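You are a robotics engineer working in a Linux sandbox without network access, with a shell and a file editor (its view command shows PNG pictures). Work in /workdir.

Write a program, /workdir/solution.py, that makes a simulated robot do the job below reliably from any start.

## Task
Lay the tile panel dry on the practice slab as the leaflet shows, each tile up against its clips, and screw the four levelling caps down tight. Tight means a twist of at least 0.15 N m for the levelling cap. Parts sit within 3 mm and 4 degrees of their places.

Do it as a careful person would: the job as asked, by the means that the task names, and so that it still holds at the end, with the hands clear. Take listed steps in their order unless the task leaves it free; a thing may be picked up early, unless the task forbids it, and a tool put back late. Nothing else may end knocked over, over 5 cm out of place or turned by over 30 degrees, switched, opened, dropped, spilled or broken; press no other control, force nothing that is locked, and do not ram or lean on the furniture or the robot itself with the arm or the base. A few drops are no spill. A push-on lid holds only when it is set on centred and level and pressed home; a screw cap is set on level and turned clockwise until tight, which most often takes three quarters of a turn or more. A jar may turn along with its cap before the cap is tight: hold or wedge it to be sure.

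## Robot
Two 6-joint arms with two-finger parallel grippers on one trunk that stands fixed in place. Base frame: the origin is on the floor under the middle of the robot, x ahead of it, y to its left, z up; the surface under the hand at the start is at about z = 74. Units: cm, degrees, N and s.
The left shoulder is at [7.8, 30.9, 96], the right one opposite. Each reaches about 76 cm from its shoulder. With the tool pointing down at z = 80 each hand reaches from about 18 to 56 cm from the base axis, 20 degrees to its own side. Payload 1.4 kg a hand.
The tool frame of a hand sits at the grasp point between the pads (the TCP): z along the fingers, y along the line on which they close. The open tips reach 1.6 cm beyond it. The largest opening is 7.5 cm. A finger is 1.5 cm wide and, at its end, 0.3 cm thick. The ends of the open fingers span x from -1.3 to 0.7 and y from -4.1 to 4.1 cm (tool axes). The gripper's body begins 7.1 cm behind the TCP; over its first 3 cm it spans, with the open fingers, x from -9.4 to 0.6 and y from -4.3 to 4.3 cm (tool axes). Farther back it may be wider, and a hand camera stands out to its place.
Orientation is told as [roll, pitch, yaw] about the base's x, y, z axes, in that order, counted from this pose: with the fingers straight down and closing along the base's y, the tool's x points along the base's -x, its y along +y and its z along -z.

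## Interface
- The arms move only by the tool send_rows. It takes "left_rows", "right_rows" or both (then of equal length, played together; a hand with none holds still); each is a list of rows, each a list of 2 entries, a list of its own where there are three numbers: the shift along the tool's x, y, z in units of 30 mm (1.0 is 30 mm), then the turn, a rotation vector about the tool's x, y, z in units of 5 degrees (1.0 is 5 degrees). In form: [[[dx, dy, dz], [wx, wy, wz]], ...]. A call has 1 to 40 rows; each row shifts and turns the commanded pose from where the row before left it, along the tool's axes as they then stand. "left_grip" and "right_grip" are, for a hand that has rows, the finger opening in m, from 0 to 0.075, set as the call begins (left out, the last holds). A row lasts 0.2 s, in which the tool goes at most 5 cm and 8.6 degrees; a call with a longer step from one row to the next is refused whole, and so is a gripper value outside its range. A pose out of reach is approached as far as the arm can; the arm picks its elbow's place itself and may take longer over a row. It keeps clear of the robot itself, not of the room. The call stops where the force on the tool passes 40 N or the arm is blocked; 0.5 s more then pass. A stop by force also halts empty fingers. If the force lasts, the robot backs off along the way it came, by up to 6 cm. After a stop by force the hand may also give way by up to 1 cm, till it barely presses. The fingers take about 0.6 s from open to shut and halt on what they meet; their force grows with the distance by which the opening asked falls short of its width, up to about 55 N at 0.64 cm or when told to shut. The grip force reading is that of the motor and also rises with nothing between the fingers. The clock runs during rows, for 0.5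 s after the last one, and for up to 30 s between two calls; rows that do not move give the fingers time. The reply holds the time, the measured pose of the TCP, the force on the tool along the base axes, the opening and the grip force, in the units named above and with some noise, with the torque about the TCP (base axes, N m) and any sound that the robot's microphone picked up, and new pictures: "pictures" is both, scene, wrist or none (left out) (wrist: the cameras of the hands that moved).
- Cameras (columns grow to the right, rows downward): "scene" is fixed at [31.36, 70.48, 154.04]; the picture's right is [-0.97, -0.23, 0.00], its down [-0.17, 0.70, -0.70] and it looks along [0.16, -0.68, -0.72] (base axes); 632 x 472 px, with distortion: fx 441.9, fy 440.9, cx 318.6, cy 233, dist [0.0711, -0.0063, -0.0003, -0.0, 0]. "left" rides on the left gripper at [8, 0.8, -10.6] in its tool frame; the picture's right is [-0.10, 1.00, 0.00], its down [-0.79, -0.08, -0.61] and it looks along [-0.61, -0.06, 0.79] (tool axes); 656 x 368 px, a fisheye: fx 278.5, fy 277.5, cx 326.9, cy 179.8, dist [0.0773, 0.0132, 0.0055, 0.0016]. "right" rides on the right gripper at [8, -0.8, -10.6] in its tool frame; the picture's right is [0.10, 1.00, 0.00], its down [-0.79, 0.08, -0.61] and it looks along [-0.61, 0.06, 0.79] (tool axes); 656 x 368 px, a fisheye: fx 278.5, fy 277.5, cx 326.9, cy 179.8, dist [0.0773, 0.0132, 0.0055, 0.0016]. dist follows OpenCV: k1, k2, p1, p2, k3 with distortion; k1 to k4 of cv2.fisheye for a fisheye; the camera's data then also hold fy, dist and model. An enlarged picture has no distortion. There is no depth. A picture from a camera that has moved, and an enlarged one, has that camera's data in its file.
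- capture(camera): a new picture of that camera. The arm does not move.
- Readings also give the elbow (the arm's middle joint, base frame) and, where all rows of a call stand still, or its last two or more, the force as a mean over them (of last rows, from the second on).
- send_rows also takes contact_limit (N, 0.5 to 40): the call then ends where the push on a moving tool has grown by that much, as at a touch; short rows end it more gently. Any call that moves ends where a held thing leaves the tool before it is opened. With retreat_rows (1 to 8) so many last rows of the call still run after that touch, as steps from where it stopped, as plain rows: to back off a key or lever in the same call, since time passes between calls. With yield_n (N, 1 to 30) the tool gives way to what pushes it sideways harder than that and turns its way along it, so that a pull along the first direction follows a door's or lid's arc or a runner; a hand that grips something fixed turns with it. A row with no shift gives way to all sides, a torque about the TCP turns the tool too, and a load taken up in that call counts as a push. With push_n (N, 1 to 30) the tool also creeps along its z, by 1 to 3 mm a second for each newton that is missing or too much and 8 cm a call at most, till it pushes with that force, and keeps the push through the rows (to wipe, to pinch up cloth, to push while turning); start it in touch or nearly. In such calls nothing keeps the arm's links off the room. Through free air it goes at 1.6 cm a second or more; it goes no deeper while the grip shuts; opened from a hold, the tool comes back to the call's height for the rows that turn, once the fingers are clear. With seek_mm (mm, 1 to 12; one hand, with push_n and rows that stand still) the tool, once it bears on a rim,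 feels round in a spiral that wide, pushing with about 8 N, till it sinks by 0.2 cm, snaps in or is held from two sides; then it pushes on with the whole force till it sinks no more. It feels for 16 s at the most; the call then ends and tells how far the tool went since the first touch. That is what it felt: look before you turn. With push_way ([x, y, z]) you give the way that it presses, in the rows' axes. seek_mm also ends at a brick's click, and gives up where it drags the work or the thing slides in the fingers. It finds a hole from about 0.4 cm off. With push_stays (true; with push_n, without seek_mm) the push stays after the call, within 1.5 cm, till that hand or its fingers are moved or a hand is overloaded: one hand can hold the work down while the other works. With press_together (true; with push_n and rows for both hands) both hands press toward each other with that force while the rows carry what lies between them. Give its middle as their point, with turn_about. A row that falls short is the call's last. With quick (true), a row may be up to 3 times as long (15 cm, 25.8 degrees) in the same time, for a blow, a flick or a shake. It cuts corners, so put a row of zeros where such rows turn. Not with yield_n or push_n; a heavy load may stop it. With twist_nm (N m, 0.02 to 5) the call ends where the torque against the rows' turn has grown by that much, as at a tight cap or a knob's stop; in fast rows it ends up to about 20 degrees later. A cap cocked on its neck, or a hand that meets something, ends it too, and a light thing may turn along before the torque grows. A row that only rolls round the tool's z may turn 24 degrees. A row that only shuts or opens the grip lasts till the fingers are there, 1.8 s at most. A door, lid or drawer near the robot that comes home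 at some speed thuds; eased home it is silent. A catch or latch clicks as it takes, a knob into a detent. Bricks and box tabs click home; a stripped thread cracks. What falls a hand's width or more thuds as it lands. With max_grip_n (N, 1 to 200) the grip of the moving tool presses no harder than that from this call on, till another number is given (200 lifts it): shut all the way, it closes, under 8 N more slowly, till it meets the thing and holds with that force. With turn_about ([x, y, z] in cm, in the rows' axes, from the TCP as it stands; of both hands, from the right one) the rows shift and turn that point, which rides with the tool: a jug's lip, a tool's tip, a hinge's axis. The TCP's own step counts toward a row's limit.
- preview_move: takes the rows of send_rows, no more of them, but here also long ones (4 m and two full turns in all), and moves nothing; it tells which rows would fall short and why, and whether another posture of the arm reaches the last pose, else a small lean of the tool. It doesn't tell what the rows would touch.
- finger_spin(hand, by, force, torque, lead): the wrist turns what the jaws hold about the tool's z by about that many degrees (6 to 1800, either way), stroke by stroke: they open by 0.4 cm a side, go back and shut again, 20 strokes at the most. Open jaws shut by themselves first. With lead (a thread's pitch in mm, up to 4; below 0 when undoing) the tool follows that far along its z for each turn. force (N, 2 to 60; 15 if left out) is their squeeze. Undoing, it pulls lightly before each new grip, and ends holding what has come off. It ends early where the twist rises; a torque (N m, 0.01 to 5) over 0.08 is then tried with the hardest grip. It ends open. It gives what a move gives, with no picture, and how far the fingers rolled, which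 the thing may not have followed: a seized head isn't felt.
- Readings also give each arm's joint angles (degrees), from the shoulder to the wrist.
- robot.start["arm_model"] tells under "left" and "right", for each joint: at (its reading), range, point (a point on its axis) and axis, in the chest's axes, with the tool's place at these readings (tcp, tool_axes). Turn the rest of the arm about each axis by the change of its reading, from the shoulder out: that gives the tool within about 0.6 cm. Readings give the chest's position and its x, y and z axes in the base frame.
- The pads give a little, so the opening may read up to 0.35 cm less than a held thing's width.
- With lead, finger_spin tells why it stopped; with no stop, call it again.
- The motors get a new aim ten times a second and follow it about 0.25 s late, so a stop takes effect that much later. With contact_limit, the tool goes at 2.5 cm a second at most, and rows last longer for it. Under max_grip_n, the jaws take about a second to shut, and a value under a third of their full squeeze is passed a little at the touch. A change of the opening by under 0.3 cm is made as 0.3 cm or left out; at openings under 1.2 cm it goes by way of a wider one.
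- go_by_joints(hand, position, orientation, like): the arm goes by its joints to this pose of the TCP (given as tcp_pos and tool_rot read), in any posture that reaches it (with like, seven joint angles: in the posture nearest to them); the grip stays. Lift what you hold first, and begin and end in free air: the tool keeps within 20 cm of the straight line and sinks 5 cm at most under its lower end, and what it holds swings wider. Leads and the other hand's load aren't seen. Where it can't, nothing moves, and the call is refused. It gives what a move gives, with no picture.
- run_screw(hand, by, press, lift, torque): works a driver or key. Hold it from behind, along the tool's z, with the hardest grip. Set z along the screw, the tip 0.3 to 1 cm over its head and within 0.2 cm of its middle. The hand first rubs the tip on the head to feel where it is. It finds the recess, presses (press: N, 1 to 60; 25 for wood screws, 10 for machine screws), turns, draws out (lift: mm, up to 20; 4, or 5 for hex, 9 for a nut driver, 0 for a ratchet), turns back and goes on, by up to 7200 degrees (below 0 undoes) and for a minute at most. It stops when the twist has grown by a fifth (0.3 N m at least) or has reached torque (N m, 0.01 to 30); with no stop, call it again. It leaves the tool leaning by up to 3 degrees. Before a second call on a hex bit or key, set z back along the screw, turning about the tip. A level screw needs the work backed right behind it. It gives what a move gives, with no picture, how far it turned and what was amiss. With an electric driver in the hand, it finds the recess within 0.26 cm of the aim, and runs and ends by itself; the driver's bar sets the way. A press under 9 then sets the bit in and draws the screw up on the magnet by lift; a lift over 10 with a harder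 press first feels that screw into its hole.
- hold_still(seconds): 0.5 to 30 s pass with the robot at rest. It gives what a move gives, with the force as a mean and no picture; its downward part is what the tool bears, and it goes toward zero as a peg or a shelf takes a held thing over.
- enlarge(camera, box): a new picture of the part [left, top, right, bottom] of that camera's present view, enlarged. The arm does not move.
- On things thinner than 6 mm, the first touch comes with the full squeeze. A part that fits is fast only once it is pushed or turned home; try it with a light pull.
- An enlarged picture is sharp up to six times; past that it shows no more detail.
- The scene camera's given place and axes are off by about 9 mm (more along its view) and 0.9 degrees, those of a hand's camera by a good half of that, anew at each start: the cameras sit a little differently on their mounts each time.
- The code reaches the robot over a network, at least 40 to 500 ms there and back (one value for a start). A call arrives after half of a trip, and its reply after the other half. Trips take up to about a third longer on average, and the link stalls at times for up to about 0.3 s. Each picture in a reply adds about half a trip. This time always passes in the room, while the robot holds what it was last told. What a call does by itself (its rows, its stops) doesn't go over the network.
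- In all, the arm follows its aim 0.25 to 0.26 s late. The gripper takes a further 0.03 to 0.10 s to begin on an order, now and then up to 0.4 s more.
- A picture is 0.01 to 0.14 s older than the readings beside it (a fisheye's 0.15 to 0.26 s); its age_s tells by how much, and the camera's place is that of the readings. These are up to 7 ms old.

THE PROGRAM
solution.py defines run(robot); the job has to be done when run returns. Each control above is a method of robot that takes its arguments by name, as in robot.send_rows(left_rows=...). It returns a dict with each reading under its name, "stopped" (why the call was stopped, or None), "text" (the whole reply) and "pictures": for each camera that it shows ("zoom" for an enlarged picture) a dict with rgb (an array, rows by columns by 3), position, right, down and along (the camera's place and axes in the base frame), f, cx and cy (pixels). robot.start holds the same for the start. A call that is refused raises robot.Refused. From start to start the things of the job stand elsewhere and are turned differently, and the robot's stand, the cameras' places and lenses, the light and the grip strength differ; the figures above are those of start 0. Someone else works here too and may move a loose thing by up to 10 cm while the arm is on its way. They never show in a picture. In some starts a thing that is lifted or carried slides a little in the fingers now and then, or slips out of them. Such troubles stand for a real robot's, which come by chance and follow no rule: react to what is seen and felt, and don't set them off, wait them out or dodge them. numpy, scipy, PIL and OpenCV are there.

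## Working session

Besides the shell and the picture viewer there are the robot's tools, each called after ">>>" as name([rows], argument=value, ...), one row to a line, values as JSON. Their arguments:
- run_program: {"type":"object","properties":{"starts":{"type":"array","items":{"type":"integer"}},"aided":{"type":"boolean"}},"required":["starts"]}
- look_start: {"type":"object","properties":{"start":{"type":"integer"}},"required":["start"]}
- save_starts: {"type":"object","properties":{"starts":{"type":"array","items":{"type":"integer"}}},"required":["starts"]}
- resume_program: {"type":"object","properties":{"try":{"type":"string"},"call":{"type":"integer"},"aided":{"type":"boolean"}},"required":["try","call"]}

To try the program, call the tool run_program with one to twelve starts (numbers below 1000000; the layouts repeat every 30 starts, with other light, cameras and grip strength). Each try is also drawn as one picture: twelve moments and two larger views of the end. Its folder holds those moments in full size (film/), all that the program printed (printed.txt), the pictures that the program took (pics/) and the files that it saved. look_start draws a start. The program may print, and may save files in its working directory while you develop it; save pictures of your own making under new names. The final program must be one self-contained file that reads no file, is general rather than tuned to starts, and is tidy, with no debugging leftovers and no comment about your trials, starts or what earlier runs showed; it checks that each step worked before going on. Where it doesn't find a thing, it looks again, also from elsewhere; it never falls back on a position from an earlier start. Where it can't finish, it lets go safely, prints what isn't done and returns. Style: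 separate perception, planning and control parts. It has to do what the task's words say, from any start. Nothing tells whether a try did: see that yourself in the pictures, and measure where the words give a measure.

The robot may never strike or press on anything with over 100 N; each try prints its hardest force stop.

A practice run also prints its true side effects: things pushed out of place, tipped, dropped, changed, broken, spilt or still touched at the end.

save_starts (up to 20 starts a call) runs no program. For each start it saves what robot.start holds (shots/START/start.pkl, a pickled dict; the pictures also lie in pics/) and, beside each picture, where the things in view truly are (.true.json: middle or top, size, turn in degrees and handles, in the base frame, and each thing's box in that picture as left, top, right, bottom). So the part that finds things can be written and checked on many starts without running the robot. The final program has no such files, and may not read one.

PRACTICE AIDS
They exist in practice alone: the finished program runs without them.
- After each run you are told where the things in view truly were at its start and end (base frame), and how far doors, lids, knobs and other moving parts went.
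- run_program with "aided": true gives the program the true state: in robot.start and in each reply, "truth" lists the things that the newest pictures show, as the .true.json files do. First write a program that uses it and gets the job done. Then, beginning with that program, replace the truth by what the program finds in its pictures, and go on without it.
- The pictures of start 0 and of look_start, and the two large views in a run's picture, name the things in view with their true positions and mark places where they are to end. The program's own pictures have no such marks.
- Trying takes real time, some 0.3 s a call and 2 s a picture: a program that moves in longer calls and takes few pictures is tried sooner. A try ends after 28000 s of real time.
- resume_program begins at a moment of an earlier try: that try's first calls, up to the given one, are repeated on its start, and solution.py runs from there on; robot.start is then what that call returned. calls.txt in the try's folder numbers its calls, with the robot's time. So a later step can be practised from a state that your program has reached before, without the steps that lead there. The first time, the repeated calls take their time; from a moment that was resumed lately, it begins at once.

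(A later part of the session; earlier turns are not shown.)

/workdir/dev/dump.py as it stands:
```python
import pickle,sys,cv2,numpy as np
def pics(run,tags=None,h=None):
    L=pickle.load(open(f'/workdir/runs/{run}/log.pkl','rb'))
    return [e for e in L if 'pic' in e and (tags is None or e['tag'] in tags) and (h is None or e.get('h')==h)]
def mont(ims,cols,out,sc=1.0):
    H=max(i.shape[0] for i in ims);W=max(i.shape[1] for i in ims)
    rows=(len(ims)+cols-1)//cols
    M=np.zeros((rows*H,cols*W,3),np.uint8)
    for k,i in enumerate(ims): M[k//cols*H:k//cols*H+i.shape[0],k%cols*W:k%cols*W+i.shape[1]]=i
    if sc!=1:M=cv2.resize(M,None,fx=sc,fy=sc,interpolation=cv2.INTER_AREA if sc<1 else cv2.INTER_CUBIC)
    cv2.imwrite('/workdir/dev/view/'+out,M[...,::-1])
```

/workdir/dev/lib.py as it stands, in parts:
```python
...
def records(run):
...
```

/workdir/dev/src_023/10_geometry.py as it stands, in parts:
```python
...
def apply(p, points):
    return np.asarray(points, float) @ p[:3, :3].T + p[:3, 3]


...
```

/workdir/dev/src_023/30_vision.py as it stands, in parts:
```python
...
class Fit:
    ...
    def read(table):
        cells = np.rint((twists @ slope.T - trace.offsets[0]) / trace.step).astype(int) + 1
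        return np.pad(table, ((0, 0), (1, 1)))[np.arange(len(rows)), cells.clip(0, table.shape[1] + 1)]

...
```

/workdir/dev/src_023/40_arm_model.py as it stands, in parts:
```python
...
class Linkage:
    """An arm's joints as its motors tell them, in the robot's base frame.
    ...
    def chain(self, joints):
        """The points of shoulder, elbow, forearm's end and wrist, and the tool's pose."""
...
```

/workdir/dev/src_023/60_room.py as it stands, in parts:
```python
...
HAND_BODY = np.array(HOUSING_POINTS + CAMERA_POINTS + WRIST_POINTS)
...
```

```bash
cd /workdir/runs; F="DROP\|CAP INTO\|put aside\|no pick\|STOPPED\|NOT SEATED\|TRUE\|HAVE\|no part"; grep SURVEY 024_start215/log.txt | tr ';' '\n' | grep -i white;  for s in 215 28 2; do echo == $s; grep "$F" 024_start$s/log.txt | grep -v "dropped on purpose" | cut -c1-200 | head -24; done
```

```text
 white[ 3.5 39.7 -0.4] l0 c0.82
 white[ 2.6 21.2 -1. ] l5 c0.85
 white[-9.2 31.7 -0.5] l0 c0.79
 white[-11.1 -41.5  -0.5] l0 c0.80
== 215
   TRUE [  3.9 -26.6   0.6] yaw -42.0 tilt 0; [2.4 4.2 1.3] yaw 90.0 tilt 0; [  0.1 -35.5   0.6] yaw 58.0 tilt 0; [  2.1 -44.3   0.6] yaw -165.0 tilt 0
   HAVE [  0.2 -34.6   0.6] lean 0 c 0.75; [  2.3 -43.7   0.5] lean 0 c 0.84; [  4.2 -25.8   0.6] lean 0 c 0.78
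#152 DROP 1 levelling clip [  6.46 -23.08   5.28]
   TRUE [  3.9 -26.6   0.6] yaw -42.0 tilt 0; [2.4 4.2 1.3] yaw 90.0 tilt 0; [  0.1 -35.5   0.6] yaw 58.0 tilt 0; [  6.6 -23.9   0.6] yaw -124.0 tilt 0
   HAVE [  0.3 -34.7   0.5] lean 0 c 0.84; [  4.1 -25.7   0.6] lean 0 c 0.87; [  6.7 -23.    0.6] lean 0 c 0.83
#178 DROP 2 levelling clip [ 2.91 -5.99  3.71]
   TRUE [ 3.1 -6.7  1.6] yaw 85.0 tilt 0; [2.4 4.2 1.3] yaw 90.0 tilt 0; [  0.1 -35.5   0.6] yaw 58.0 tilt 0; [  6.6 -23.9   0.6] yaw -124.0 tilt 0
   HAVE [  0.2 -35.    0.5] lean 0 c 0.85; [  6.7 -23.    0.6] lean 0 c 0.77; [ 3.4 -5.8  1.5] lean 0 c 0.90
#567 STOPPED in serve: stopped in row 11 (left hand): the held thing left the tool; the commanded pose is now the measured one
   TRUE [ 5.8 -0.9  0.5] yaw -90.0 tilt 0; [1.  9.7 0.5] yaw -90.0 tilt 0; [ -0.1 -10.9   0.5] yaw -90.0 tilt 0; [ 0.  11.5  1.5] yaw 140.0 tilt 0
   HAVE [-1.  12.   1.4] lean 1 c 0.87
== 28
#105 DROP 1 edge trim [  1.98 -19.54   3.7 ]
   TRUE [ 0.7 15.1  0.3] yaw 90.0 tilt 0; [  0.8 -19.1  -1.7] yaw -70.0 tilt 90
   HAVE [ -0.  -18.4  -0.2] lean 0 c 1.00
#116 the edge trim at y = -16: no pick after the approach True
#116 no pick for the edge trim at y = -16 [  0.77 -18.42  -1.34] 0.19722576309488773 0.9167721823035833
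   TRUE [ 0.7 15.1  0.3] yaw 90.0 tilt 0; [  0.8 -19.1  -1.7] yaw -70.0 tilt 90
   HAVE [  0.9 -18.3   0. ] lean 10 c 0.94
#125 the edge trim at y = -16: no pick after the approach True
#125 no pick for the edge trim at y = -16 [  1.77 -18.08  -1.94] 0.6788056032364255 0.8544768528456247
   TRUE [ 0.7 15.1  0.3] yaw 90.0 tilt 0; [  0.8 -19.1  -1.7] yaw -70.0 tilt 90
   HAVE [ -0.1 -18.3  -0.1] lean 0 c 1.00
#156 the edge trim at y = -16: no pick after the approach False
   TRUE [ 0.7 15.1  0.3] yaw 90.0 tilt 0; [  0.8 -19.1  -1.7] yaw -70.0 tilt 90
   HAVE [  1.  -18.1  -0.4] lean 9 c 0.93
#167 the edge trim at y = -16: no pick after the approach True
#167 no pick for the edge trim at y = -16 [  1.7  -18.3   -1.79] 89.76789072854662 0.9240971488912354
   TRUE [ 0.7 15.1  0.3] yaw 90.0 tilt 0; [  0.8 -19.1  -1.7] yaw -70.0 tilt 90
   HAVE [  1.1 -18.2  -0.5] lean 8 c 0.93
#182 the edge trim at y = -16: no pick after the approach True
== 2
#341 DROP 1 green tile [ 5.67 24.63  3.86]
   TRUE [ 3.1 26.   0.5] yaw -46.0 tilt 0; [-12.8  25.4  -0.5] yaw 2.0 tilt 0; [-0.4 33.8 -0.5] yaw 0.0 tilt 0; [-13.4 -21.8  -0.5] yaw 2.0 tilt 0
   HAVE [-12.8 -23.4  -0.4] lean 0 c 0.73; [ 5.3 24.1  0.5] lean 1 c 0.91; [ 2.4 33.  -1. ] lean 5 c 0.83; [-10.3  23.9  -0.7] lean 0 c 0.86
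   TRUE [ 3.1 26.   0.5] yaw -46.0 tilt 0; [-12.8  25.4  -0.5] yaw 2.0 tilt 0; [-0.4 33.8 -0.5] yaw 0.0 tilt 0; [-13.4 -21.8  -0.5] yaw 2.0 tilt 0
   HAVE [-12.8 -23.4  -0.4] lean 0 c 0.73; [ 5.3 24.   0.5] lean 1 c 0.86; [ 2.5 32.5 -0.7] lean 0 c 0.82; [-10.6  24.2  -0.5] lean 0 c 0.90
#450 DROP 2 green tile [-0.32 -8.41  5.96]
   TRUE [ 5.7 12.8  0.5] yaw -90.0 tilt 0; [-11.4  25.5  -0.5] yaw 2.0 tilt 0; [ 0.8 34.3 -0.5] yaw 0.0 tilt 0; [ 2.5 -5.8  2.1] yaw -51.0 tilt 18
   HAVE [ 2.5 32.5 -0.7] lean 0 c 0.82; [-10.6  24.2  -0.5] lean 0 c 0.90; [ 1.  -8.3  2.4] lean 17 c 0.83
#486 no pick for the green tile in the far row at y = -10 [ 0.95 -8.33  2.42] 17.018878477399216 0.8260198826206728
   TRUE [ 5.7 12.8  0.5] yaw -90.0 tilt 0; [-11.4  25.5  -0.5] yaw 2.0 tilt 0; [ 0.8 34.3 -0.5] yaw 0.0 tilt 0; [ 2.5 -5.8  2.1] yaw -51.0 tilt 18
   HAVE [ 2.5 32.5 -0.7] lean 0 c 0.82; [-10.6  24.2  -0.5] lean 0 c 0.90; [ 0.9 -8.3  2.4] lean 17 c 0.83
#506 no pick for the green tile in the far row at y = -10 [ 0.94 -8.32  2.39] 16.72958562997596 0.828874859156189
   TRUE [ 5.7 12.8  0.5] yaw -90.0 tilt 0; [-11.4  25.5  -0.5] yaw 2.0 tilt 0; [ 0.8 34.3 -0.5] yaw 0.0 tilt 0; [ 2.5 -5.8  2.1] yaw -51.0 tilt 18
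   HAVE [ 2.5 32.5 -0.7] lean 0 c 0.82; [-10.6  24.2  -0.5] lean 0 c 0.90; [ 0.9 -8.4  2.5] lean 17 c 0.84
#526 no pick for the green tile in the far row at y = -10 [ 0.91 -8.35  2.45] 16.899871251602928 0.8414883116323776
   TRUE [ 5.7 12.8  0.5] yaw -90.0 tilt 0; [-11.4  25.5  -0.5] yaw 2.0 tilt 0; [ 0.8 34.3 -0.5] yaw 0.0 tilt 0; [ 2.5 -5.8  2.1] yaw -51.0 tilt 18
   HAVE [ 2.5 32.5 -0.7] lean 0 c 0.82; [-10.6  24.2  -0.5] lean 0 c 0.90; [ 0.9 -8.3  2.4] lean 17 c 0.86
#546 no pick for the green tile in the far row at y = -10 [ 0.94 -8.3   2.38] 16.534587257119536 0.8608165414717113
   TRUE [ 5.7 12.8  0.5] yaw -90.0 tilt 0; [-11.4  25.5  -0.5] yaw 2.0 tilt 0; [ 0.8 34.3 -0.5] yaw 0.0 tilt 0; [ 2.5 -5.8  2.1] yaw -51.0 tilt 18
   HAVE [ 2.5 32.5 -0.7] lean 0 c 0.82; [-10.6  24.2  -0.5] lean 0 c 0.90; [ 0.9 -8.3  2.4] lean 17 c 0.84
#565 no pick for the green tile in the far row at y = -10 [ 0.94 -8.33  2.4 ] 16.661997296518376 0.8447733096844795
   TRUE [ 5.7 12.8  0.5] yaw -90.0 tilt 0; [-11.4  25.5  -0.5] yaw 2.0 tilt 0; [ 0.8 34.3 -0.5] yaw 0.0 tilt 0; [ 2.5 -5.8  2.1] yaw -51.0 tilt 18
   HAVE [ 2.5 32.5 -0.7] lean 0 c 0.82; [-10.6  24.2  -0.5] lean 0 c 0.90; [ 1.  -8.2  2.3] lean 16 c 0.85
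#585 no pick for the green tile in the far row at y = -10 [ 1.01 -8.25  2.28] 16.34808448043126 0.8545123078115403
```

```bash
cd /workdir/runs; F="DROP\|CAP INTO\|put aside\|no pick\|STOPPED\|NOT SEATED\|no part\|looking for"; for s in 221 8 19 24; do echo == $s; grep "$F" 024_start$s/log.txt | grep -v "dropped on purpose" | cut -c1-150 | sed 's/\(\.[0-9][0-9]\)[0-9]*/\1/g' | head -48; done
```

```text
== 221
#43 put aside white tile [ 5.46 15.16  0.45] for the edge trim at y = 16
#48 the white tile in the middle row at y = 10: no pick after the approach False
#48 looking for white tile [ 5.46 15.16  0.45]
#73 DROP 1 edge trim [ 5.08 -2.45  4.75]
#79 looking for edge trim [ 5.65 -2.23  5.1 ]
#129 put aside white tile [  5.02 -15.04   2.26] for the edge trim at y = -16
#134 the white tile in the middle row at y = 10: no pick after the approach False
#134 looking for white tile [  5.02 -15.04   2.26]
#156 STOPPED in serve: stopped in row 6 (right hand): the held thing left the tool; the commanded pose is now the measured one
#159 looking for edge trim [  6.55 -29.11   2.91]
#170 DROP 2 edge trim [  3.97 -23.95   3.67]
#176 looking for edge trim [  3.93 -23.94   3.92]
#191 DROP 3 edge trim [ -0.15 -16.46   2.85]
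#197 looking for edge trim [ -0.2  -16.52   2.79]
#282 DROP 4 levelling clip [-0.51 -2.77  5.72]
#288 looking for levelling clip [-0.58 -2.81  5.72]
#519 DROP 5 green tile [  1.27 -15.91   4.47]
#525 looking for green tile [  1.26 -15.86   4.52]
#578 CAP INTO THE WAY
#606 DROP 6 green tile [-3.68 14.62  3.27]
#612 looking for green tile [-3.44 14.74  3.65]
#668 put aside levelling cap [ -8.5 -10.5   1.7] for the green tile in the near row at y = -10
#688 STOPPED in serve: out of reach
#693 STOPPED in serve: out of reach
#698 STOPPED in serve: out of reach
#703 STOPPED in serve: out of reach
#708 STOPPED in serve: out of reach
#716 STOPPED in serve: out of reach
#725 STOPPED in serve: stopped in row 1 (left hand): the force on the tool passed its limit at 40 N (the readings are from after the stop); the comman
#730 STOPPED in serve: out of reach
#736 STOPPED in serve: out of reach
#743 the green tile in the near row at y = -10: no pick after the approach False
#743 looking for green tile [-18.73  20.58  -0.69]
#745 STOPPED in find_missing: out of reach
#748 looking for green tile [-18.73  20.58  -0.69]
#750 STOPPED in find_missing: out of reach
#753 looking for green tile [-18.73  20.58  -0.69]
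== 8
#243 DROP 1 black tile [-2.52 -2.39  5.13]
#249 looking for black tile [-2.5  -2.23  5.37]
#285 DROP 2 black tile [-0.99 -0.7   5.58]
#307 looking for black tile [-0.72 -0.47  5.65]
#460 DROP 3 green tile [ 0.44 16.55  3.06]
#466 looking for green tile [ 0.53 16.9   3.6 ]
#482 put aside green tile [ 0.15 18.77  0.84] for the green tile in the far row at y = 10
#512 DROP 4 green tile [ 1.74 10.34  5.12]
#518 looking for green tile [ 1.8  10.63  5.72]
#546 NOT SEATED the edge trim at y = 16 False
#546 put aside green tile [ 1.71 11.11  1.59] for the edge trim at y = 16
#632 the edge trim at y = 16: no pick after the approach False
#632 looking for edge trim [ 0.04 16.06  0.43]
== 19
#372 DROP 1 green tile [  5.09 -13.31   3.74]
#378 looking for green tile [  5.11 -13.13   3.99]
#446 DROP 2 green tile [ 1.64 11.65  4.91]
#452 looking for green tile [ 1.99 11.35  5.37]
#599 the white tile in the near row at y = 0: no pick after the approach False
#599 looking for white tile [ 1.95 24.03 -0.48]
#645 no part for the green tile in the near row at y = 10
#707 no part for the green tile in the near row at y = 10
#771 no part for the green tile in the near row at y = 10
== 24
#52 DROP 1 edge trim [4.53 8.53 2.72]
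#58 looking for edge trim [4.83 8.98 3.13]
#123 looking for levelling clip [ -2.47 -29.49   0.59]
#228 DROP 2 black tile [ -0.78 -17.73   4.96]
#234 looking for black tile [ -0.92 -17.67   4.98]
#319 DROP 3 white tile [3.69 7.5  4.93]
#325 looking for white tile [3.98 7.33 5.24]
#464 DROP 4 green tile [ 5.31 21.55  3.43]
#470 looking for green tile [ 5.42 21.67  3.7 ]
#484 put aside green tile [ 5.2  21.8   0.19] for the green tile in the far row at y = 10
#512 DROP 5 green tile [1.5  3.2  5.26]
#518 looking for green tile [1.6  3.35 5.5 ]
#753 DROP 6 levelling cap [10.4  10.53  4.49]
#759 looking for levelling cap [10.38 10.47  4.43]
#808 DROP 7 levelling cap [4.72 8.29 6.15]
#814 looking for levelling cap [4.76 8.26 6.24]
#908 DROP 8 levelling cap [10.43 21.34  4.53]
#914 looking for levelling cap [10.5  21.37  4.58]
#1021 no part for the cap at x = -3, y = -5
#1086 no part for the cap at x = -3, y = -5
#1150 no part for the cap at x = -3, y = -5
```

```bash
cd /workdir/runs; F="DROP\|CAP INTO\|put aside\|no pick\|STOPPED\|NOT SEATED\|no part"; for s in 0 23; do echo == $s; grep "$F" 024_start$s/log.txt | grep -v "dropped on purpose" | cut -c1-130 | sed 's/\(\.[0-9][0-9]\)[0-9]*/\1/g' | head -64; done
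```

```text
== 0
#54 DROP 1 edge trim [-6.75 -5.16  2.56]
#74 DROP 2 edge trim [-2.1   8.45  3.87]
#145 the clip at x = 3, y = 5: no pick after the approach False
#298 DROP 3 black tile [0.46 0.1  4.84]
#347 DROP 4 black tile [-0.03  0.05  4.34]
#372 NOT SEATED the clip at x = 3, y = -5 None
#538 DROP 5 white tile [ -2.43 -20.47   3.96]
#567 DROP 6 white tile [ -0.41 -10.95   5.35]
#755 CAP INTO THE WAY
#766 DROP 7 levelling cap [4.08 5.2  5.96]
#914 DROP 8 green tile [-1.46 21.55  3.28]
#981 DROP 9 white tile [-4.37 13.72  4.7 ]
#1024 no pick for the white tile in the near row at y = 0 [-5.46  0.48  0.48] 0.09 0.78
#1059 NOT SEATED the white tile in the near row at y = 0 False
#1059 no pick for the white tile in the near row at y = 0 [-5.43  0.14  0.19] 2.29 0.60
#1071 NOT SEATED the white tile in the near row at y = 0 False
#1084 no pick for the white tile in the near row at y = 0 [-5.38  0.34  0.2 ] 0.41 0.64
#1096 NOT SEATED the white tile in the near row at y = 0 False
#1096 no pick for the white tile in the near row at y = 0 [-5.41  0.15  0.17] 2.32 0.63
#1108 NOT SEATED the white tile in the near row at y = 0 False
#1108 no pick for the white tile in the near row at y = 0 [-5.37  0.11  0.09] 1.69 0.60
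#1184 DROP 10 levelling cap [4.1  7.72 5.98]
#1362 no part for the cap at x = -3, y = 5
#1430 the cap at x = -3, y = 5: no pick after the approach True
#1430 no pick for the cap at x = -3, y = 5 [15.66 -2.2  -0.59] 100.76 0.85
#1528 the cap at x = -3, y = 5: no pick after the approach True
#1528 no pick for the cap at x = -3, y = 5 [15.68 -2.18 -0.49] 100.74 0.84
#1605 no pick for the cap at x = -3, y = 5 [15.89 -2.25 -0.6 ] 99.76 0.79
#1691 the cap at x = -3, y = 5: no pick after the approach True
#1691 no pick for the cap at x = -3, y = 5 [15.66 -2.19 -0.52] 100.74 0.85
== 23
#178 DROP 1 levelling clip [-0.51 -1.72  3.42]
#325 DROP 2 black tile [0.37 0.08 4.61]
#511 CAP INTO THE WAY
#529 put aside levelling cap [ -8.5 -10.5   1.7] for the green tile in the near row at y = -10
#557 DROP 3 green tile [ 2.66 14.05  5.9 ]
#608 DROP 4 green tile [-0.24  2.64  6.09]
#696 DROP 5 green tile [-5.84 10.57  3.74]
#861 DROP 6 levelling cap [ 5.55 14.09  5.07]
```

```bash
cd /workdir/runs; sed -n '/^#668 put aside/,$p' 024_start221/log.txt | cut -c1-230 | head -70
```

```text
#668 put aside levelling cap [ -8.5 -10.5   1.7] for the green tile in the near row at y = -10
   #671 hover credit 0.94 [ -8.53 -10.55   1.88] True
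#671 the cap at x = 3, y = 5: left [ -8.5 -10.6   3.4] yaw15 t0 r0 cost 0.8 lean 0
   at 0 [ 0.03 -0.06  0.15 -0.3  -0.07 -0.01]
   width 2.63 2.6
   #676 grip True  [-0.   -0.01 -0.03  0.31 -0.38 -0.04] True
   #679 grip True  [ 0.   -0.    0.01 -0.08  0.1   0.01] True
  #679 put False [-5.7 10.5  3.9] yaw-0 t-0 r0 0.7 [0. 0. 0.]
   hover [0.13 0.07 0.04 0.31 0.02 0.04]
   level 0.9 rise 0.03 [ 0.16  0.07  0.02  0.28 -0.   -0.12]
   level -0.2 rise 0.11 [0.16 0.03 0.1  0.23 0.03 0.17]
-- #685 t 1224 real 1425 cpu 188
#688 STOPPED in serve: out of reach
-- #691 t 1234 real 1431 cpu 188
#693 STOPPED in serve: out of reach
-- #696 t 1241 real 1436 cpu 189
#698 STOPPED in serve: out of reach
-- #701 t 1247 real 1440 cpu 189
#703 STOPPED in serve: out of reach
-- #706 t 1254 real 1444 cpu 189
#708 STOPPED in serve: out of reach
-- #711 t 1261 real 1449 cpu 189
   #714 hover credit 0.65 [-18.58  20.33  -0.69] True
#714 the green tile in the near row at y = -10: left [-18.9  22.2   0.6] yaw-93 t32 r20 cost 2.7 lean 20
#716 STOPPED in serve: out of reach
-- #719 t 1272 real 1458 cpu 190
   #722 hover credit 0.88 [-18.73  20.58  -0.69] True
#722 the green tile in the near row at y = -10: left [-19.1  21.9   0.5] yaw-92 t-15 r19 cost 5.1 lean 19
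   at 0 [-0.01  0.04  0.14  0.26 -0.11  0.23]
#725 STOPPED in serve: stopped in row 1 (left hand): the force on the tool passed its limit at 40 N (the readings are from after the stop); the commanded pose is now the measured one
-- #728 t 1286 real 1470 cpu 192
#730 STOPPED in serve: out of reach
-- #734 t 1294 real 1476 cpu 192
#736 STOPPED in serve: out of reach
-- #740 t 1300 real 1480 cpu 192
   #743 hover credit 0.33 [-18.73  20.58  -0.69] False
#743 the green tile in the near row at y = -10: no pick after the approach False
#743 looking for green tile [-18.73  20.58  -0.69]
#745 STOPPED in find_missing: out of reach
#748 looking for green tile [-18.73  20.58  -0.69]
#750 STOPPED in find_missing: out of reach
#753 looking for green tile [-18.73  20.58  -0.69]
   #755 search [([-16.0, 21.2, -0.2], np.float64(0.79))]
   #757 search [([-16.1, 21.4, -0.5], np.float64(0.84))]
   TRUE [ 5.7 11.1  0.5] yaw 90.0 tilt 0; [-15.9  21.7  -0.5] yaw -94.0 tilt 0; [-4.8 10.9  0.5] yaw -90.0 tilt 0; [ 6.1 -9.5  0.5] yaw 90.0 tilt 0
   HAVE [-16.1  21.4  -0.5] lean 1 c 0.84
drops 6 open ['white tile in the near row at y = 0', 'green tile in the near row at y = -10'] faulty []
END #758 t 1329 real 1501 cpu 195
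```

```bash
cd /workdir/runs; sed -n '/^#861 DROP/,$p' 024_start23/log.txt | grep -v "^--\|inspect\|review" | cut -c1-170 | awk 'NR<75' ; sed -n '/^#861 DROP/,$p' 024_start23/log.txt | grep "^#" | cut -d' ' -f2-6 | sort | uniq -c | sort -rn | head
```

```text
#861 DROP 6 levelling cap [ 5.55 14.09  5.07]
#864 STOPPED in serve: dropped on purpose
#867 looking for levelling cap [ 5.62 14.15  5.15]
   #870 search [([11.9, 41.0, 0.7], np.float64(0.93))]
   #872 search [([11.9, 41.0, 0.7], np.float64(0.93))]
   #874 search [([11.9, 41.0, 0.7], np.float64(0.93))]
   #876 search [([11.9, 41.0, 0.7], np.float64(0.93))]
   #878 search [([11.9, 41.0, 0.7], np.float64(0.93))]
   #880 search [([11.9, 41.0, 0.7], np.float64(0.93))]
   #882 search [([11.9, 41.0, 0.7], np.float64(0.93)), ([11.8, 18.6, -0.9], np.float64(0.5))]
   #884 search [([11.9, 41.0, 0.7], np.float64(0.93)), ([11.8, 18.6, -0.9], np.float64(0.5))]
   #886 search [([11.9, 41.0, 0.7], np.float64(0.92))]
   #888 search [([11.9, 41.0, 0.7], np.float64(0.92))]
   #891 search [([11.9, 41.0, 0.7], np.float64(0.92))]
   #893 search [([11.9, 41.0, 0.7], np.float64(0.92))]
   #897 search [([11.9, 41.0, 0.7], np.float64(0.92))]
   #899 search [([11.9, 41.0, 0.7], np.float64(0.92))]
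   #903 search [([11.9, 41.0, 0.7], np.float64(0.92))]
   #905 search [([11.9, 41.0, 0.7], np.float64(0.91))]
   #909 search [([11.9, 41.0, 0.7], np.float64(0.91))]
   #913 search [([11.9, 41.0, 0.7], np.float64(0.91))]
   #917 search [([11.9, 41.0, 0.7], np.float64(0.91))]
   #919 search [([11.9, 41.0, 0.7], np.float64(0.91))]
   #921 search [([11.9, 41.0, 0.7], np.float64(0.91))]
   #923 search [([11.9, 41.0, 0.7], np.float64(0.91))]
   #925 search [([11.9, 41.0, 0.7], np.float64(0.91))]
   #927 search [([11.9, 41.0, 0.7], np.float64(0.91))]
   TRUE [14.8 39.8  0.7] yaw -90.0 tilt 0
   HAVE [11.9 41.   0.7] lean 0 c 0.91
#953 looking for levelling cap [11.76 18.58 -0.88]
   #955 search [([11.9, 41.0, 0.7], np.float64(0.91))]
   #957 search [([11.9, 41.0, 0.7], np.float64(0.91)), ([11.4, 14.0, -2.3], np.float64(0.43))]
   #960 search [([11.9, 41.0, 0.7], np.float64(0.91))]
   #962 search [([11.9, 41.0, 0.7], np.float64(0.91))]
   #964 search [([12.0, 41.0, 0.7], np.float64(0.93))]
   #966 search [([12.0, 41.0, 0.7], np.float64(0.93))]
   #968 search [([12.0, 41.0, 0.7], np.float64(0.93))]
   #970 search [([12.0, 41.0, 0.7], np.float64(0.93)), ([11.9, 18.6, -0.9], np.float64(0.47))]
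   #972 search [([12.0, 41.0, 0.7], np.float64(0.93)), ([11.9, 18.6, -0.9], np.float64(0.47))]
   #974 search [([12.0, 41.0, 0.7], np.float64(0.93)), ([11.9, 18.6, -0.9], np.float64(0.47))]
   #976 search [([11.9, 41.0, 0.7], np.float64(0.91)), ([11.9, 18.6, -0.9], np.float64(0.47))]
   TRUE [12.4 40.8  0.7] yaw -90.0 tilt 0
   HAVE [11.9 41.   0.7] lean 0 c 0.91; [11.9 18.6 -0.9] lean 90 c 0.47
#995 looking for levelling cap [11.44 14.03 -2.34]
   #997 search [([11.9, 41.0, 0.7], np.float64(0.91)), ([11.9, 13.4, -2.2], np.float64(0.41))]
   #999 search [([11.9, 41.0, 0.7], np.float64(0.91))]
   #1001 search [([11.9, 41.0, 0.7], np.float64(0.91))]
   #1003 search [([11.9, 41.0, 0.7], np.float64(0.91))]
   #1005 search [([11.9, 41.0, 0.7], np.float64(0.91))]
   #1008 search [([11.9, 41.0, 0.7], np.float64(0.91)), ([11.3, 18.1, -0.5], np.float64(0.58))]
   #1010 search [([11.9, 41.0, 0.7], np.float64(0.89))]
   #1012 search [([11.9, 41.0, 0.7], np.float64(0.89))]
   #1014 search [([11.9, 41.0, 0.7], np.float64(0.89))]
   #1016 search [([11.9, 41.0, 0.7], np.float64(0.89))]
   #1018 search [([11.9, 41.0, 0.7], np.float64(0.89))]
   #1022 search [([11.9, 41.0, 0.7], np.float64(0.89))]
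   #1026 search [([11.9, 41.0, 0.7], np.float64(0.89))]
   #1028 search [([11.9, 41.0, 0.7], np.float64(0.92))]
   #1032 search [([11.9, 41.0, 0.7], np.float64(0.92))]
   #1036 search [([11.9, 41.0, 0.7], np.float64(0.9))]
   #1040 search [([11.9, 41.0, 0.7], np.float64(0.9))]
   #1044 search [([11.9, 41.0, 0.7], np.float64(0.9))]
   #1048 search [([11.9, 41.0, 0.7], np.float64(0.9))]
   #1050 search [([11.9, 41.0, 0.7], np.float64(0.9))]
   #1052 search [([11.9, 41.0, 0.7], np.float64(0.9))]
   #1054 search [([11.9, 41.0, 0.7], np.float64(0.9))]
   #1056 search [([11.9, 41.0, 0.7], np.float64(0.9))]
   #1058 search [([11.9, 41.0, 0.7], np.float64(0.9))]
   TRUE [14.8 39.8  0.7] yaw -90.0 tilt 0
   HAVE [11.9 41.   0.7] lean 0 c 0.90
#1081 looking for levelling cap [11.28 18.14 -0.47]
   #1083 search [([11.9, 41.0, 0.7], np.float64(0.9))]
   #1085 search [([11.9, 41.0, 0.7], np.float64(0.9))]
   far off [-0.71  0.12 -1.   -0.05  1.83 -0.78]
     35 review the green tile in
     34 review the edge trim at
     17 review the cap at x
      3 looking for levelling cap [11.88
      3 looking for levelling cap [11.51
      2 looking for levelling cap [11.91
      2 looking for levelling cap [11.39
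      1 looking for levelling cap [12.63
      1 looking for levelling cap [11.93
      1 looking for levelling cap [11.89
```

```bash
cd /workdir/dev; cat > t80.py <<'E'
exec(open('/workdir/dev/lib.py').read())
run,a,b=sys.argv[1],int(sys.argv[2]),int(sys.argv[3])
for e in records(run):
    if e[0] in('note','refused'):continue
    n=e[2].get('_n',0)
    if a<=n<=b and e[0]=='send_rows':
        h='left' if 'left_rows' in e[1] else 'right';t=e[2]['text']
        msg=[l for l in t.split('\n') if 'reach' in l or 'stopped' in l or 'clear' in l]
        print(n,h,len(e[1][h+'_rows']),e[2][h+'_tcp_pos'],e[2][h+'_tool_rot'],e[2][h+'_joint angles'],[m[:200] for m in msg])
E
python3 t80.py 024_start221 686 737 | grep "reach\|stopped" | cut -c1-380; sed -n 1,72p src/40_arm_model.py; grep -c "out of reach" ../runs/02[0-4]_*/log.txt | grep -v ":0"
```

```text
687 left 16 [24.69, 24.99, 81.67] [18.3, 1.0, -90.1] [35.7, -12.5, 0.0, 159.3, 18.6, 101.3, -56.0] ["left hand out of reach, approached as far as the arm can: row 16 (row 16: the arm would meet the robot's body; short by 0.3 cm and 2.0 degrees)"]
692 left 27 [22.65, 25.44, 83.89] [18.5, -5.0, -70.1] [35.7, -21.1, 0.0, 157.1, 29.3, 102.4, -35.2] ["left hand out of reach, approached as far as the arm can: row 6 (row 6: the arm would meet the robot's body; short by 0.5 cm and 7.0 degrees)"]
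697 left 8 [23.09, 24.65, 83.12] [16.1, -12.2, -87.1] [27.3, -27.3, 0.0, 161.7, 25.7, 87.9, -57.7] ["left hand out of reach, approached as far as the arm can: row 6 (row 6: the arm would meet the robot's body; short by 1.0 cm and 7.0 degrees)"]
702 left 6 [23.4, 25.36, 83.26] [16.3, -19.3, -95.4] [13.6, -30.7, 0.0, 162.7, 28.3, 74.1, -76.2] ["left hand out of reach, approached as far as the arm can: row 4 (row 4: the arm would meet the robot's body; short by 0.9 cm and 4.0 degrees)"]
707 left 27 [21.52, 26.16, 84.89] [9.2, -21.5, -69.8] [13.5, -36.0, 0.0, 159.8, 36.3, 77.8, -52.4] ["left hand out of reach, approached as far as the arm can: row 6 (row 6: the arm would meet the robot's body; short by 0.3 cm and 6.0 degrees)"]
715 left 10 [24.47, 26.18, 80.32] [22.1, -32.5, -103.5] [-8.8, -15.3, 0.0, 166.3, 17.4, 52.9, -101.9] ["left hand out of reach, approached as far as the arm can: row 5 (row 5: the arm would meet the robot's body; short by 0.6 cm and 1.0 degrees)"]
724 left 1 [26.81, 26.01, 77.63] [22.5, 16.6, -86.3] [40.8, 15.1, 0.0, 154.7, 4.5, 117.1, -50.2] ['stopped in row 1 (left hand): the force on the tool passed its limit at 40 N (the readings are from after the stop); the commanded pose is now the measured one']
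729 left 28 [22.15, 28.18, 79.19] [18.6, -5.8, -35.5] [26.8, -3.5, 0.0, 158.8, 16.2, 107.5, -9.0] ["left hand out of reach, approached as far as the arm can: row 11 (row 11: the arm would meet the robot's body; short by 0.3 cm and 7.0 degrees)"]
733 left 7 [21.95, 27.66, 80.61] [18.9, -6.0, -35.7] [28.9, -7.4, 0.0, 157.2, 22.0, 108.0, -7.1] ["left hand out of reach, approached as far as the arm can: row 5 (row 5: the arm would meet the robot's body; short by 0.7 cm and 0.0 degrees)"]
735 left 21 [21.86, 27.68, 80.54] [18.5, -6.0, -35.2] [28.6, -7.4, 0.0, 157.2, 22.1, 107.7, -6.9] ["left hand out of reach, approached as far as the arm can: row 3 (row 3: the arm would meet the robot's body; short by 0.3 cm and 5.0 degrees)"]


# =============================================================================
# Perception: where an arm really is, learnt from its pictures of the slab and of its own fingers
# =============================================================================

UPPER_ARM, FOREARM, ELBOW_BEND = 26.4, math.hypot(6.0, 24.5), math.degrees(math.atan2(6.0, 24.5))
SHOULDER_OFFSET, WRIST_LINK, TOOL_OFFSET = 2.0, 7.4, np.array([4.4, 0.0, 16.63])
LOWEST_JOINTS = np.array([-148.0, -88.0, 31.0, -88.0, 2.0, -118.0])
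HIGHEST_JOINTS = np.array([72.0, 118.0, 175.0, 88.0, 178.0, 118.0])


class Linkage:
    """An arm's joints as its motors tell them, in the robot's base frame.
    barred lists the postures that the robot has not let it take."""

    def __init__(self, side, chest):
        self.side, self.barred = side, []
        self.shoulder = np.asarray(chest) + (6.0, 30.0 * side, 0.0)
        self.flange = np.array([[1, 0, 0], [0, 0, -side], [0, side, 0]], float)

    def chain(self, joints):
        """The points of shoulder, elbow, forearm's end and wrist, and the tool's pose."""
        swing = turn(UP * -self.side * joints[0])
        pitches = np.radians(np.cumsum(joints[1:4]) - (0, ELBOW_BEND, 0))
        links = np.stack([np.sin(pitches), np.zeros(3), np.cos(pitches)], 1) * [[UPPER_ARM], [FOREARM], [WRIST_LINK]]
        points = self.shoulder + np.cumsum(np.vstack([X_AXIS * SHOULDER_OFFSET, links]), axis=0) @ swing.T
        rotation = (swing @ turn(Y_AXIS * sum(joints[1:4])) @ turn(X_AXIS * -self.side * joints[4])
                    @ turn(Y_AXIS * joints[5]) @ self.flange)
        return points, pose(points[3] + rotation @ TOOL_OFFSET, rotation)

    def tool(self, joints):
        return self.chain(joints)[1]

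    def joints(self, tools):
        """The joint angles for poses of the tool. Beyond reach the elbow's angle runs out of range."""
        x, y, z = np.moveaxis(tools[..., :3, 3] - tools[..., :3, :3] @ TOOL_OFFSET - self.shoulder, -1, 0)
        swing = np.arctan2(y, x)
        east, north, up = np.moveaxis(tools[..., :3, :3], (-2, -1), (0, 1))
        outward, sideways = east * np.cos(swing) + north * np.sin(swing), north * np.cos(swing) - east * np.sin(swing)
        roll = np.arccos(np.clip(-self.side * sideways[2], -1, 1))
        pitch = np.arctan2(outward[2], up[2]) % (2 * np.pi)
        across = outward * np.cos(pitch) - up * np.sin(pitch)
        out = np.hypot(x, y) - SHOULDER_OFFSET - WRIST_LINK * np.sin(pitch)
        rise = z - WRIST_LINK * np.cos(pitch)
        cosine = (out * out + rise * rise - UPPER_ARM ** 2 - FOREARM ** 2) / (2 * UPPER_ARM * FOREARM)
        bend = np.arccos(np.clip(cosine, -1, 1))
        lift = np.arctan2(out, rise) - np.arctan2(FOREARM * np.sin(bend), UPPER_ARM + FOREARM * np.cos(bend))
        elbow = bend + math.radians(ELBOW_BEND)
        overreach, spin = 2 * np.maximum(0, cosine - 1), self.side * np.arctan2(across[1], across[0])
        return np.degrees(np.stack([-self.side * swing, lift, elbow - overreach, pitch - lift - elbow, roll, spin], -1))

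    def levers(self, joints):
        """The lever with which the hand's weight turns each joint."""
        points, tool = self.chain(joints)
        weight = points[3] + 7.0 * tool[:3, 2]
        swing = turn(UP * -self.side * joints[0])
        out = (weight - points[:3]) @ swing[:, 0]
        aside = self.side * (weight - points[3]) @ swing[:, 1]
        return np.array([0.0, out[0] - 40.0, out[1] - 25.0, out[2], aside, 0.0])


class Calibration:
    """A Kalman filter over the errors of one arm: where its readings put the tool in the work frame.

    The state holds the joints' offsets, their play, their sag under the hand's weight, the shift
    and lean of the whole arm, the camera's seat on the hand, and a passing rest in the joints and
    in the tool's position that fades as the arm moves on.
    """

    OFFSET, PLAY, SAG, MOUNT, SEAT = (slice(i, i + 6) for i in range(0, 30, 6))
    REST, JOINT_REST, TOOL_REST = slice(30, 39), slice(30, 36), slice(36, 39)
../runs/020_start126/log.txt:1
../runs/020_start131/log.txt:5
../runs/020_start134/log.txt:1
../runs/020_start141/log.txt:1
../runs/021_start151/log.txt:1
../runs/021_start154/log.txt:1
../runs/022_start186/log.txt:2
../runs/024_start221/log.txt:10
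```

```bash
cd /workdir/dev; cat > t81.py <<'E'
exec(open('/workdir/dev/lib.py').read())
import re
out=[];ok=[]
for d in sorted(glob.glob('/workdir/runs/0[12]*_start*')):
    if not os.path.exists(d+'/rec.pkl') or int(os.path.basename(d)[:3])<15:continue
    with open(d+'/rec.pkl','rb') as f:
        while True:
            try:e=pickle.load(f)
            except Exception:break
            if e[0]!='send_rows':continue
            h='left' if 'left_rows' in e[1] else 'right';t=e[2]['text'];q=np.delete(e[2][h+'_joint angles'],2)
            if 'out of reach' in t:out.append((os.path.basename(d),h,q,re.findall(r'\(row \d+: ([^;]*)',t)[:1],e[2][h+'_tcp_pos']))
            else:ok.append((h,q))
pickle.dump((out,ok),open('/tmp/reach.pkl','wb'))
for d,h,q,w,p in out:
    L=Linkage(1 if h=='left' else -1,(0,0,96));pts,T=L.chain(q);B=apply(T,HAND_BODY)
    print(d,h[0],q.round(0),w[0][-14:] if w else '',np.array(p).round(0),'wrist',pts[3].round(0),'fore',pts[2].round(0),'body minx',B[B[:,0].argmin()].round(0))
print(len(ok))
E
python3 t81.py
```

```text
016_start1 l [ 34.  58.  57.  54.  69. -60.] m this posture [47. -1. 81.] wrist [48.  1. 98.] fore [ 47.   2. 105.] body minx [42. -6. 91.]
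016_start11 r [ 75.  58.  59.  35. 101. -16.] e robot's body [24. 23. 82.] wrist [19. 21. 98.] fore [ 18.  17. 105.] body minx [14. 22. 99.]
016_start11 r [ 76.  56.  58.  39. 101. -15.] e robot's body [24. 23. 84.] wrist [ 19.  21. 100.] fore [ 18.  17. 106.] body minx [ 14.  21. 101.]
016_start11 r [ 77.  55.  56.  42. 102. -14.] e robot's body [23. 23. 85.] wrist [ 18.  21. 101.] fore [ 17.  17. 108.] body minx [ 13.  22. 103.]
016_start11 r [ 78.  55.  54.  44. 102. -14.] e robot's body [22. 23. 86.] wrist [ 17.  21. 102.] fore [ 16.  18. 109.] body minx [ 12.  22. 104.]
016_start11 r [ 75.  58.  60.  36. 100. -17.] e robot's body [25. 22. 81.] wrist [20. 20. 97.] fore [ 19.  17. 104.] body minx [15. 21. 99.]
016_start11 r [ 76.  56.  57.  41. 101. -16.] e robot's body [24. 23. 84.] wrist [ 19.  20. 100.] fore [ 18.  17. 107.] body minx [ 14.  21. 101.]
016_start11 r [ 76.  56.  54.  44. 101. -15.] e robot's body [23. 23. 85.] wrist [ 18.  21. 101.] fore [ 18.  18. 108.] body minx [ 13.  22. 102.]
016_start11 r [ 77.  57.  53.  45. 101. -14.] e robot's body [23. 23. 85.] wrist [ 18.  21. 101.] fore [ 17.  18. 108.] body minx [ 13.  22. 103.]
016_start11 r [ 75.  58.  58.  37. 100. -16.] e robot's body [25. 23. 81.] wrist [20. 21. 97.] fore [ 19.  17. 104.] body minx [15. 21. 99.]
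016_start11 r [ 76.  56.  56.  42. 101. -15.] e robot's body [24. 23. 84.] wrist [ 19.  21. 100.] fore [ 18.  17. 107.] body minx [ 14.  21. 101.]
016_start11 r [ 77.  56.  55.  44. 102. -15.] e robot's body [23. 23. 85.] wrist [ 18.  21. 101.] fore [ 17.  18. 108.] body minx [ 13.  22. 103.]
016_start11 r [ 77.  56.  54.  45. 102. -14.] e robot's body [23. 23. 85.] wrist [ 18.  21. 102.] fore [ 17.  18. 108.] body minx [ 13.  22. 103.]
016_start19 l [  5.   1. 130.  31.  92.   5.]  the other arm [34. 27. 87.] wrist [ 33.  27. 104.] fore [ 31.  28. 111.] body minx [21. 29. 95.]
016_start19 r [ 58.  63.  45.  49. 113.  52.]  the other arm [39. 17. 83.] wrist [34. 15. 99.] fore [ 33.  13. 106.] body minx [24. 18. 87.]
016_start19 l [ 20.  24. 127.  -6.  81.  27.] m this posture [42. 12. 80.] wrist [38. 18. 96.] fore [ 34.  20. 102.] body minx [27. 13. 86.]
017_start48 l [ 48.  47.  72.  44. 110.  46.] m this posture [42. -5. 83.] wrist [ 38.  -5. 100.] fore [ 37.  -4. 107.] body minx [27. -3. 89.]
018_start65 r [28. 49. 75. 29. 92.  8.] m this posture [52. -6. 81.] wrist [49. -7. 98.] fore [ 46.  -9. 105.] body minx [38. -9. 87.]
019_start105 l [ 19.  43.  96.  -7.  77. -10.] m this posture [57.  9. 82.] wrist [49. 15. 96.] fore [ 44.  17. 101.] body minx [43. 17. 81.]
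020_start126 r [32. 49. 84. -1. 99.  8.] m this posture [57. -1. 82.] wrist [48. -4. 96.] fore [ 43.  -7. 101.] body minx [41. -4. 82.]
020_start131 l [ 34. -15. 160.  18.  98. -60.] e robot's body [25. 25. 82.] wrist [19. 21. 98.] fore [ 18.  22. 105.] body minx [14. 20. 98.]
020_start131 l [ 32. -24. 159.  29.  99. -33.] e robot's body [22. 26. 84.] wrist [ 19.  22. 100.] fore [ 17.  23. 107.] body minx [12. 34. 93.]
020_start131 l [ 23. -28. 158.  34.  87. -50.] e robot's body [22. 26. 84.] wrist [ 19.  24. 101.] fore [ 17.  25. 108.] body minx [ 14.  25. 102.]
020_start131 l [ 22. -27. 166.  18.  78. -69.] e robot's body [24. 24. 82.] wrist [19. 25. 98.] fore [ 16.  26. 105.] body minx [13. 24. 99.]
020_start131 l [ 22. -35. 162.  29.  80. -54.] e robot's body [22. 24. 84.] wrist [ 18.  25. 101.] fore [ 15.  26. 107.] body minx [ 13.  26. 101.]
020_start134 l [ 45.  70.  31.  49.  70. -29.] m this posture [ 46. -16.  84.] wrist [ 45. -10. 100.] fore [ 42.  -7. 107.] body minx [ 40.  -8. 101.]
020_start141 r [ 40.  -0. 153. -11. 115.  29.] e robot's body [ 32. -15.  83.] wrist [ 24. -15.  97.] fore [ 20. -18. 103.] body minx [ 16. -14.  84.]
021_start151 l [ 36.  45.  85.  20.  83. -11.] m this posture [47. -1. 81.] wrist [44.  2. 97.] fore [ 41.   5. 104.] body minx [36.  9. 86.]
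021_start154 l [ 43.  61.  48.  51.  68. -41.] m this posture [ 44. -10.  83.] wrist [ 45.  -6. 100.] fore [ 43.  -4. 107.] body minx [40. -6. 89.]
022_start186 r [ 32.  48.  84.  -0. 100.   9.] m this posture [57. -1. 83.] wrist [48. -4. 97.] fore [ 43.  -7. 102.] body minx [41. -4. 83.]
022_start186 r [ 32.  49.  85.  -2. 100.   9.] m this posture [57. -1. 82.] wrist [48. -4. 96.] fore [ 43.  -7. 101.] body minx [41. -4. 82.]
024_start221 l [ 36. -12. 159.  19. 101. -56.] e robot's body [25. 25. 82.] wrist [19. 20. 97.] fore [ 18.  21. 105.] body minx [14. 19. 98.]
024_start221 l [ 36. -21. 157.  29. 102. -35.] e robot's body [23. 25. 84.] wrist [ 19.  21. 100.] fore [ 17.  22. 107.] body minx [ 13.  21. 101.]
024_start221 l [ 27. -27. 162.  26.  88. -58.] e robot's body [23. 25. 83.] wrist [ 19.  24. 100.] fore [ 16.  25. 107.] body minx [ 13.  25. 100.]
024_start221 l [ 14. -31. 163.  28.  74. -76.] e robot's body [23. 25. 83.] wrist [ 19.  27. 100.] fore [ 16.  27. 107.] body minx [ 14.  26. 101.]
024_start221 l [ 14. -36. 160.  36.  78. -52.] e robot's body [22. 26. 85.] wrist [ 18.  27. 102.] fore [ 16.  28. 109.] body minx [13. 38. 92.]
024_start221 l [  -9.  -15.  166.   17.   53. -102.] e robot's body [24. 26. 80.] wrist [19. 32. 96.] fore [ 18.  32. 103.] body minx [14. 32. 97.]
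024_start221 l [ 27.  -4. 159.  16. 108.  -9.] e robot's body [22. 28. 79.] wrist [21. 22. 95.] fore [ 20.  23. 103.] body minx [ 9. 30. 89.]
024_start221 l [ 29.  -7. 157.  22. 108.  -7.] e robot's body [22. 28. 81.] wrist [21. 22. 97.] fore [ 20.  22. 104.] body minx [ 9. 30. 90.]
024_start221 l [ 29.  -7. 157.  22. 108.  -7.] e robot's body [22. 28. 81.] wrist [21. 22. 97.] fore [ 20.  22. 104.] body minx [ 9. 30. 90.]
024_start221 l [ 29.  -7. 157.  22. 108.  -7.] e robot's body [22. 28. 81.] wrist [21. 22. 97.] fore [ 20.  22. 104.] body minx [ 9. 30. 90.]
024_start221 l [ 32. -11. 144.  40. 100.  -6.] e robot's body [22. 24. 85.] wrist [ 23.  20. 102.] fore [ 22.  20. 109.] body minx [11. 28. 96.]
024_start221 l [ 34. -14. 140.  49. 101.  -4.] e robot's body [22. 23. 88.] wrist [ 22.  19. 105.] fore [ 22.  19. 112.] body minx [10. 27. 98.]
71161
```

```bash
cd /workdir/dev; ls; ls src; wc -l src/*; cat mk.sh
```

```text
an1.py
an2.py
an3.py
an4.py
an5.py
an6.py
an7.py
ba.py
base0.py
cal.pkl
cal2.pkl
cal3.pkl
ds.py
ds2.py
dump.py
e_a.py
e_b.py
e_c.py
e_d.py
ed.py
eng0.py
exp
fing.pkl
kin0.py
lib.py
lib2.py
lin.pkl
lint.py
mk.sh
mkcal.py
mock.py
montage.py
mz.py
p1.py
p2.py
p3.py
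p4.py
rec.py
src
src_017
src_018
src_019
src_020
src_021
src_022
src_023
src_bak_1227a
src_bak_1227b
t1.py
t10.py
t11.py
t12.py
t13.py
t14.py
t15.py
t16.py
t17.py
t18.py
t19.py
t2.py
t20.py
t21.py
t22.py
t23.py
t3.py
t30.py
t31.py
t32.py
t33.py
t34.py
t35.py
t4.py
t40.py
t41.py
t42.py
t43.py
t44.py
t45.py
t46.py
t47.py
t48.py
t49.py
t5.py
t50.py
t51.py
t52.py
t53.py
t54.py
t55.py
t56.py
t57.py
t58.py
t59.py
t6.py
t60.py
t61.py
t62.py
t63.py
t64.py
t65.py
t66.py
t67.py
t68.py
t69.py
t7.py
t70.py
t71.py
t72.py
t73.py
t74.py
t75.py
t76.py
t77.py
t78.py
t8.py
t80.py
t81.py
t9.py
t_cal.py
t_cal2.py
t_kin.py
t_slab.py
tp.py
tr.py
tri.py
truth.py
tx.py
view
vw.py
00_head.py
10_geometry.py
20_things.py
30_vision.py
40_arm_model.py
50_search.py
55_scene.py
60_room.py
62_grips.py
64_routes.py
66_pushes.py
70_arm.py
80_skills.py
82_hands.py
90_job.py
    13 src/00_head.py
   200 src/10_geometry.py
   154 src/20_things.py
   280 src/30_vision.py
   149 src/40_arm_model.py
   145 src/50_search.py
   321 src/55_scene.py
   129 src/60_room.py
   233 src/62_grips.py
   235 src/64_routes.py
    94 src/66_pushes.py
   276 src/70_arm.py
   135 src/80_skills.py
   294 src/82_hands.py
   261 src/90_job.py
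  2919 total
#!/bin/bash
# mk.sh [experiment.py] : builds solution.py with recorder; "final" builds the clean one
cd /workdir/dev
if [ "$1" = final ]; then cat src/*.py | grep -v '# DEV$' > ../solution.py
else cat src/*.py $1 rec.py > ../solution.py; fi
python3 -m py_compile ../solution.py && wc -l ../solution.py
```

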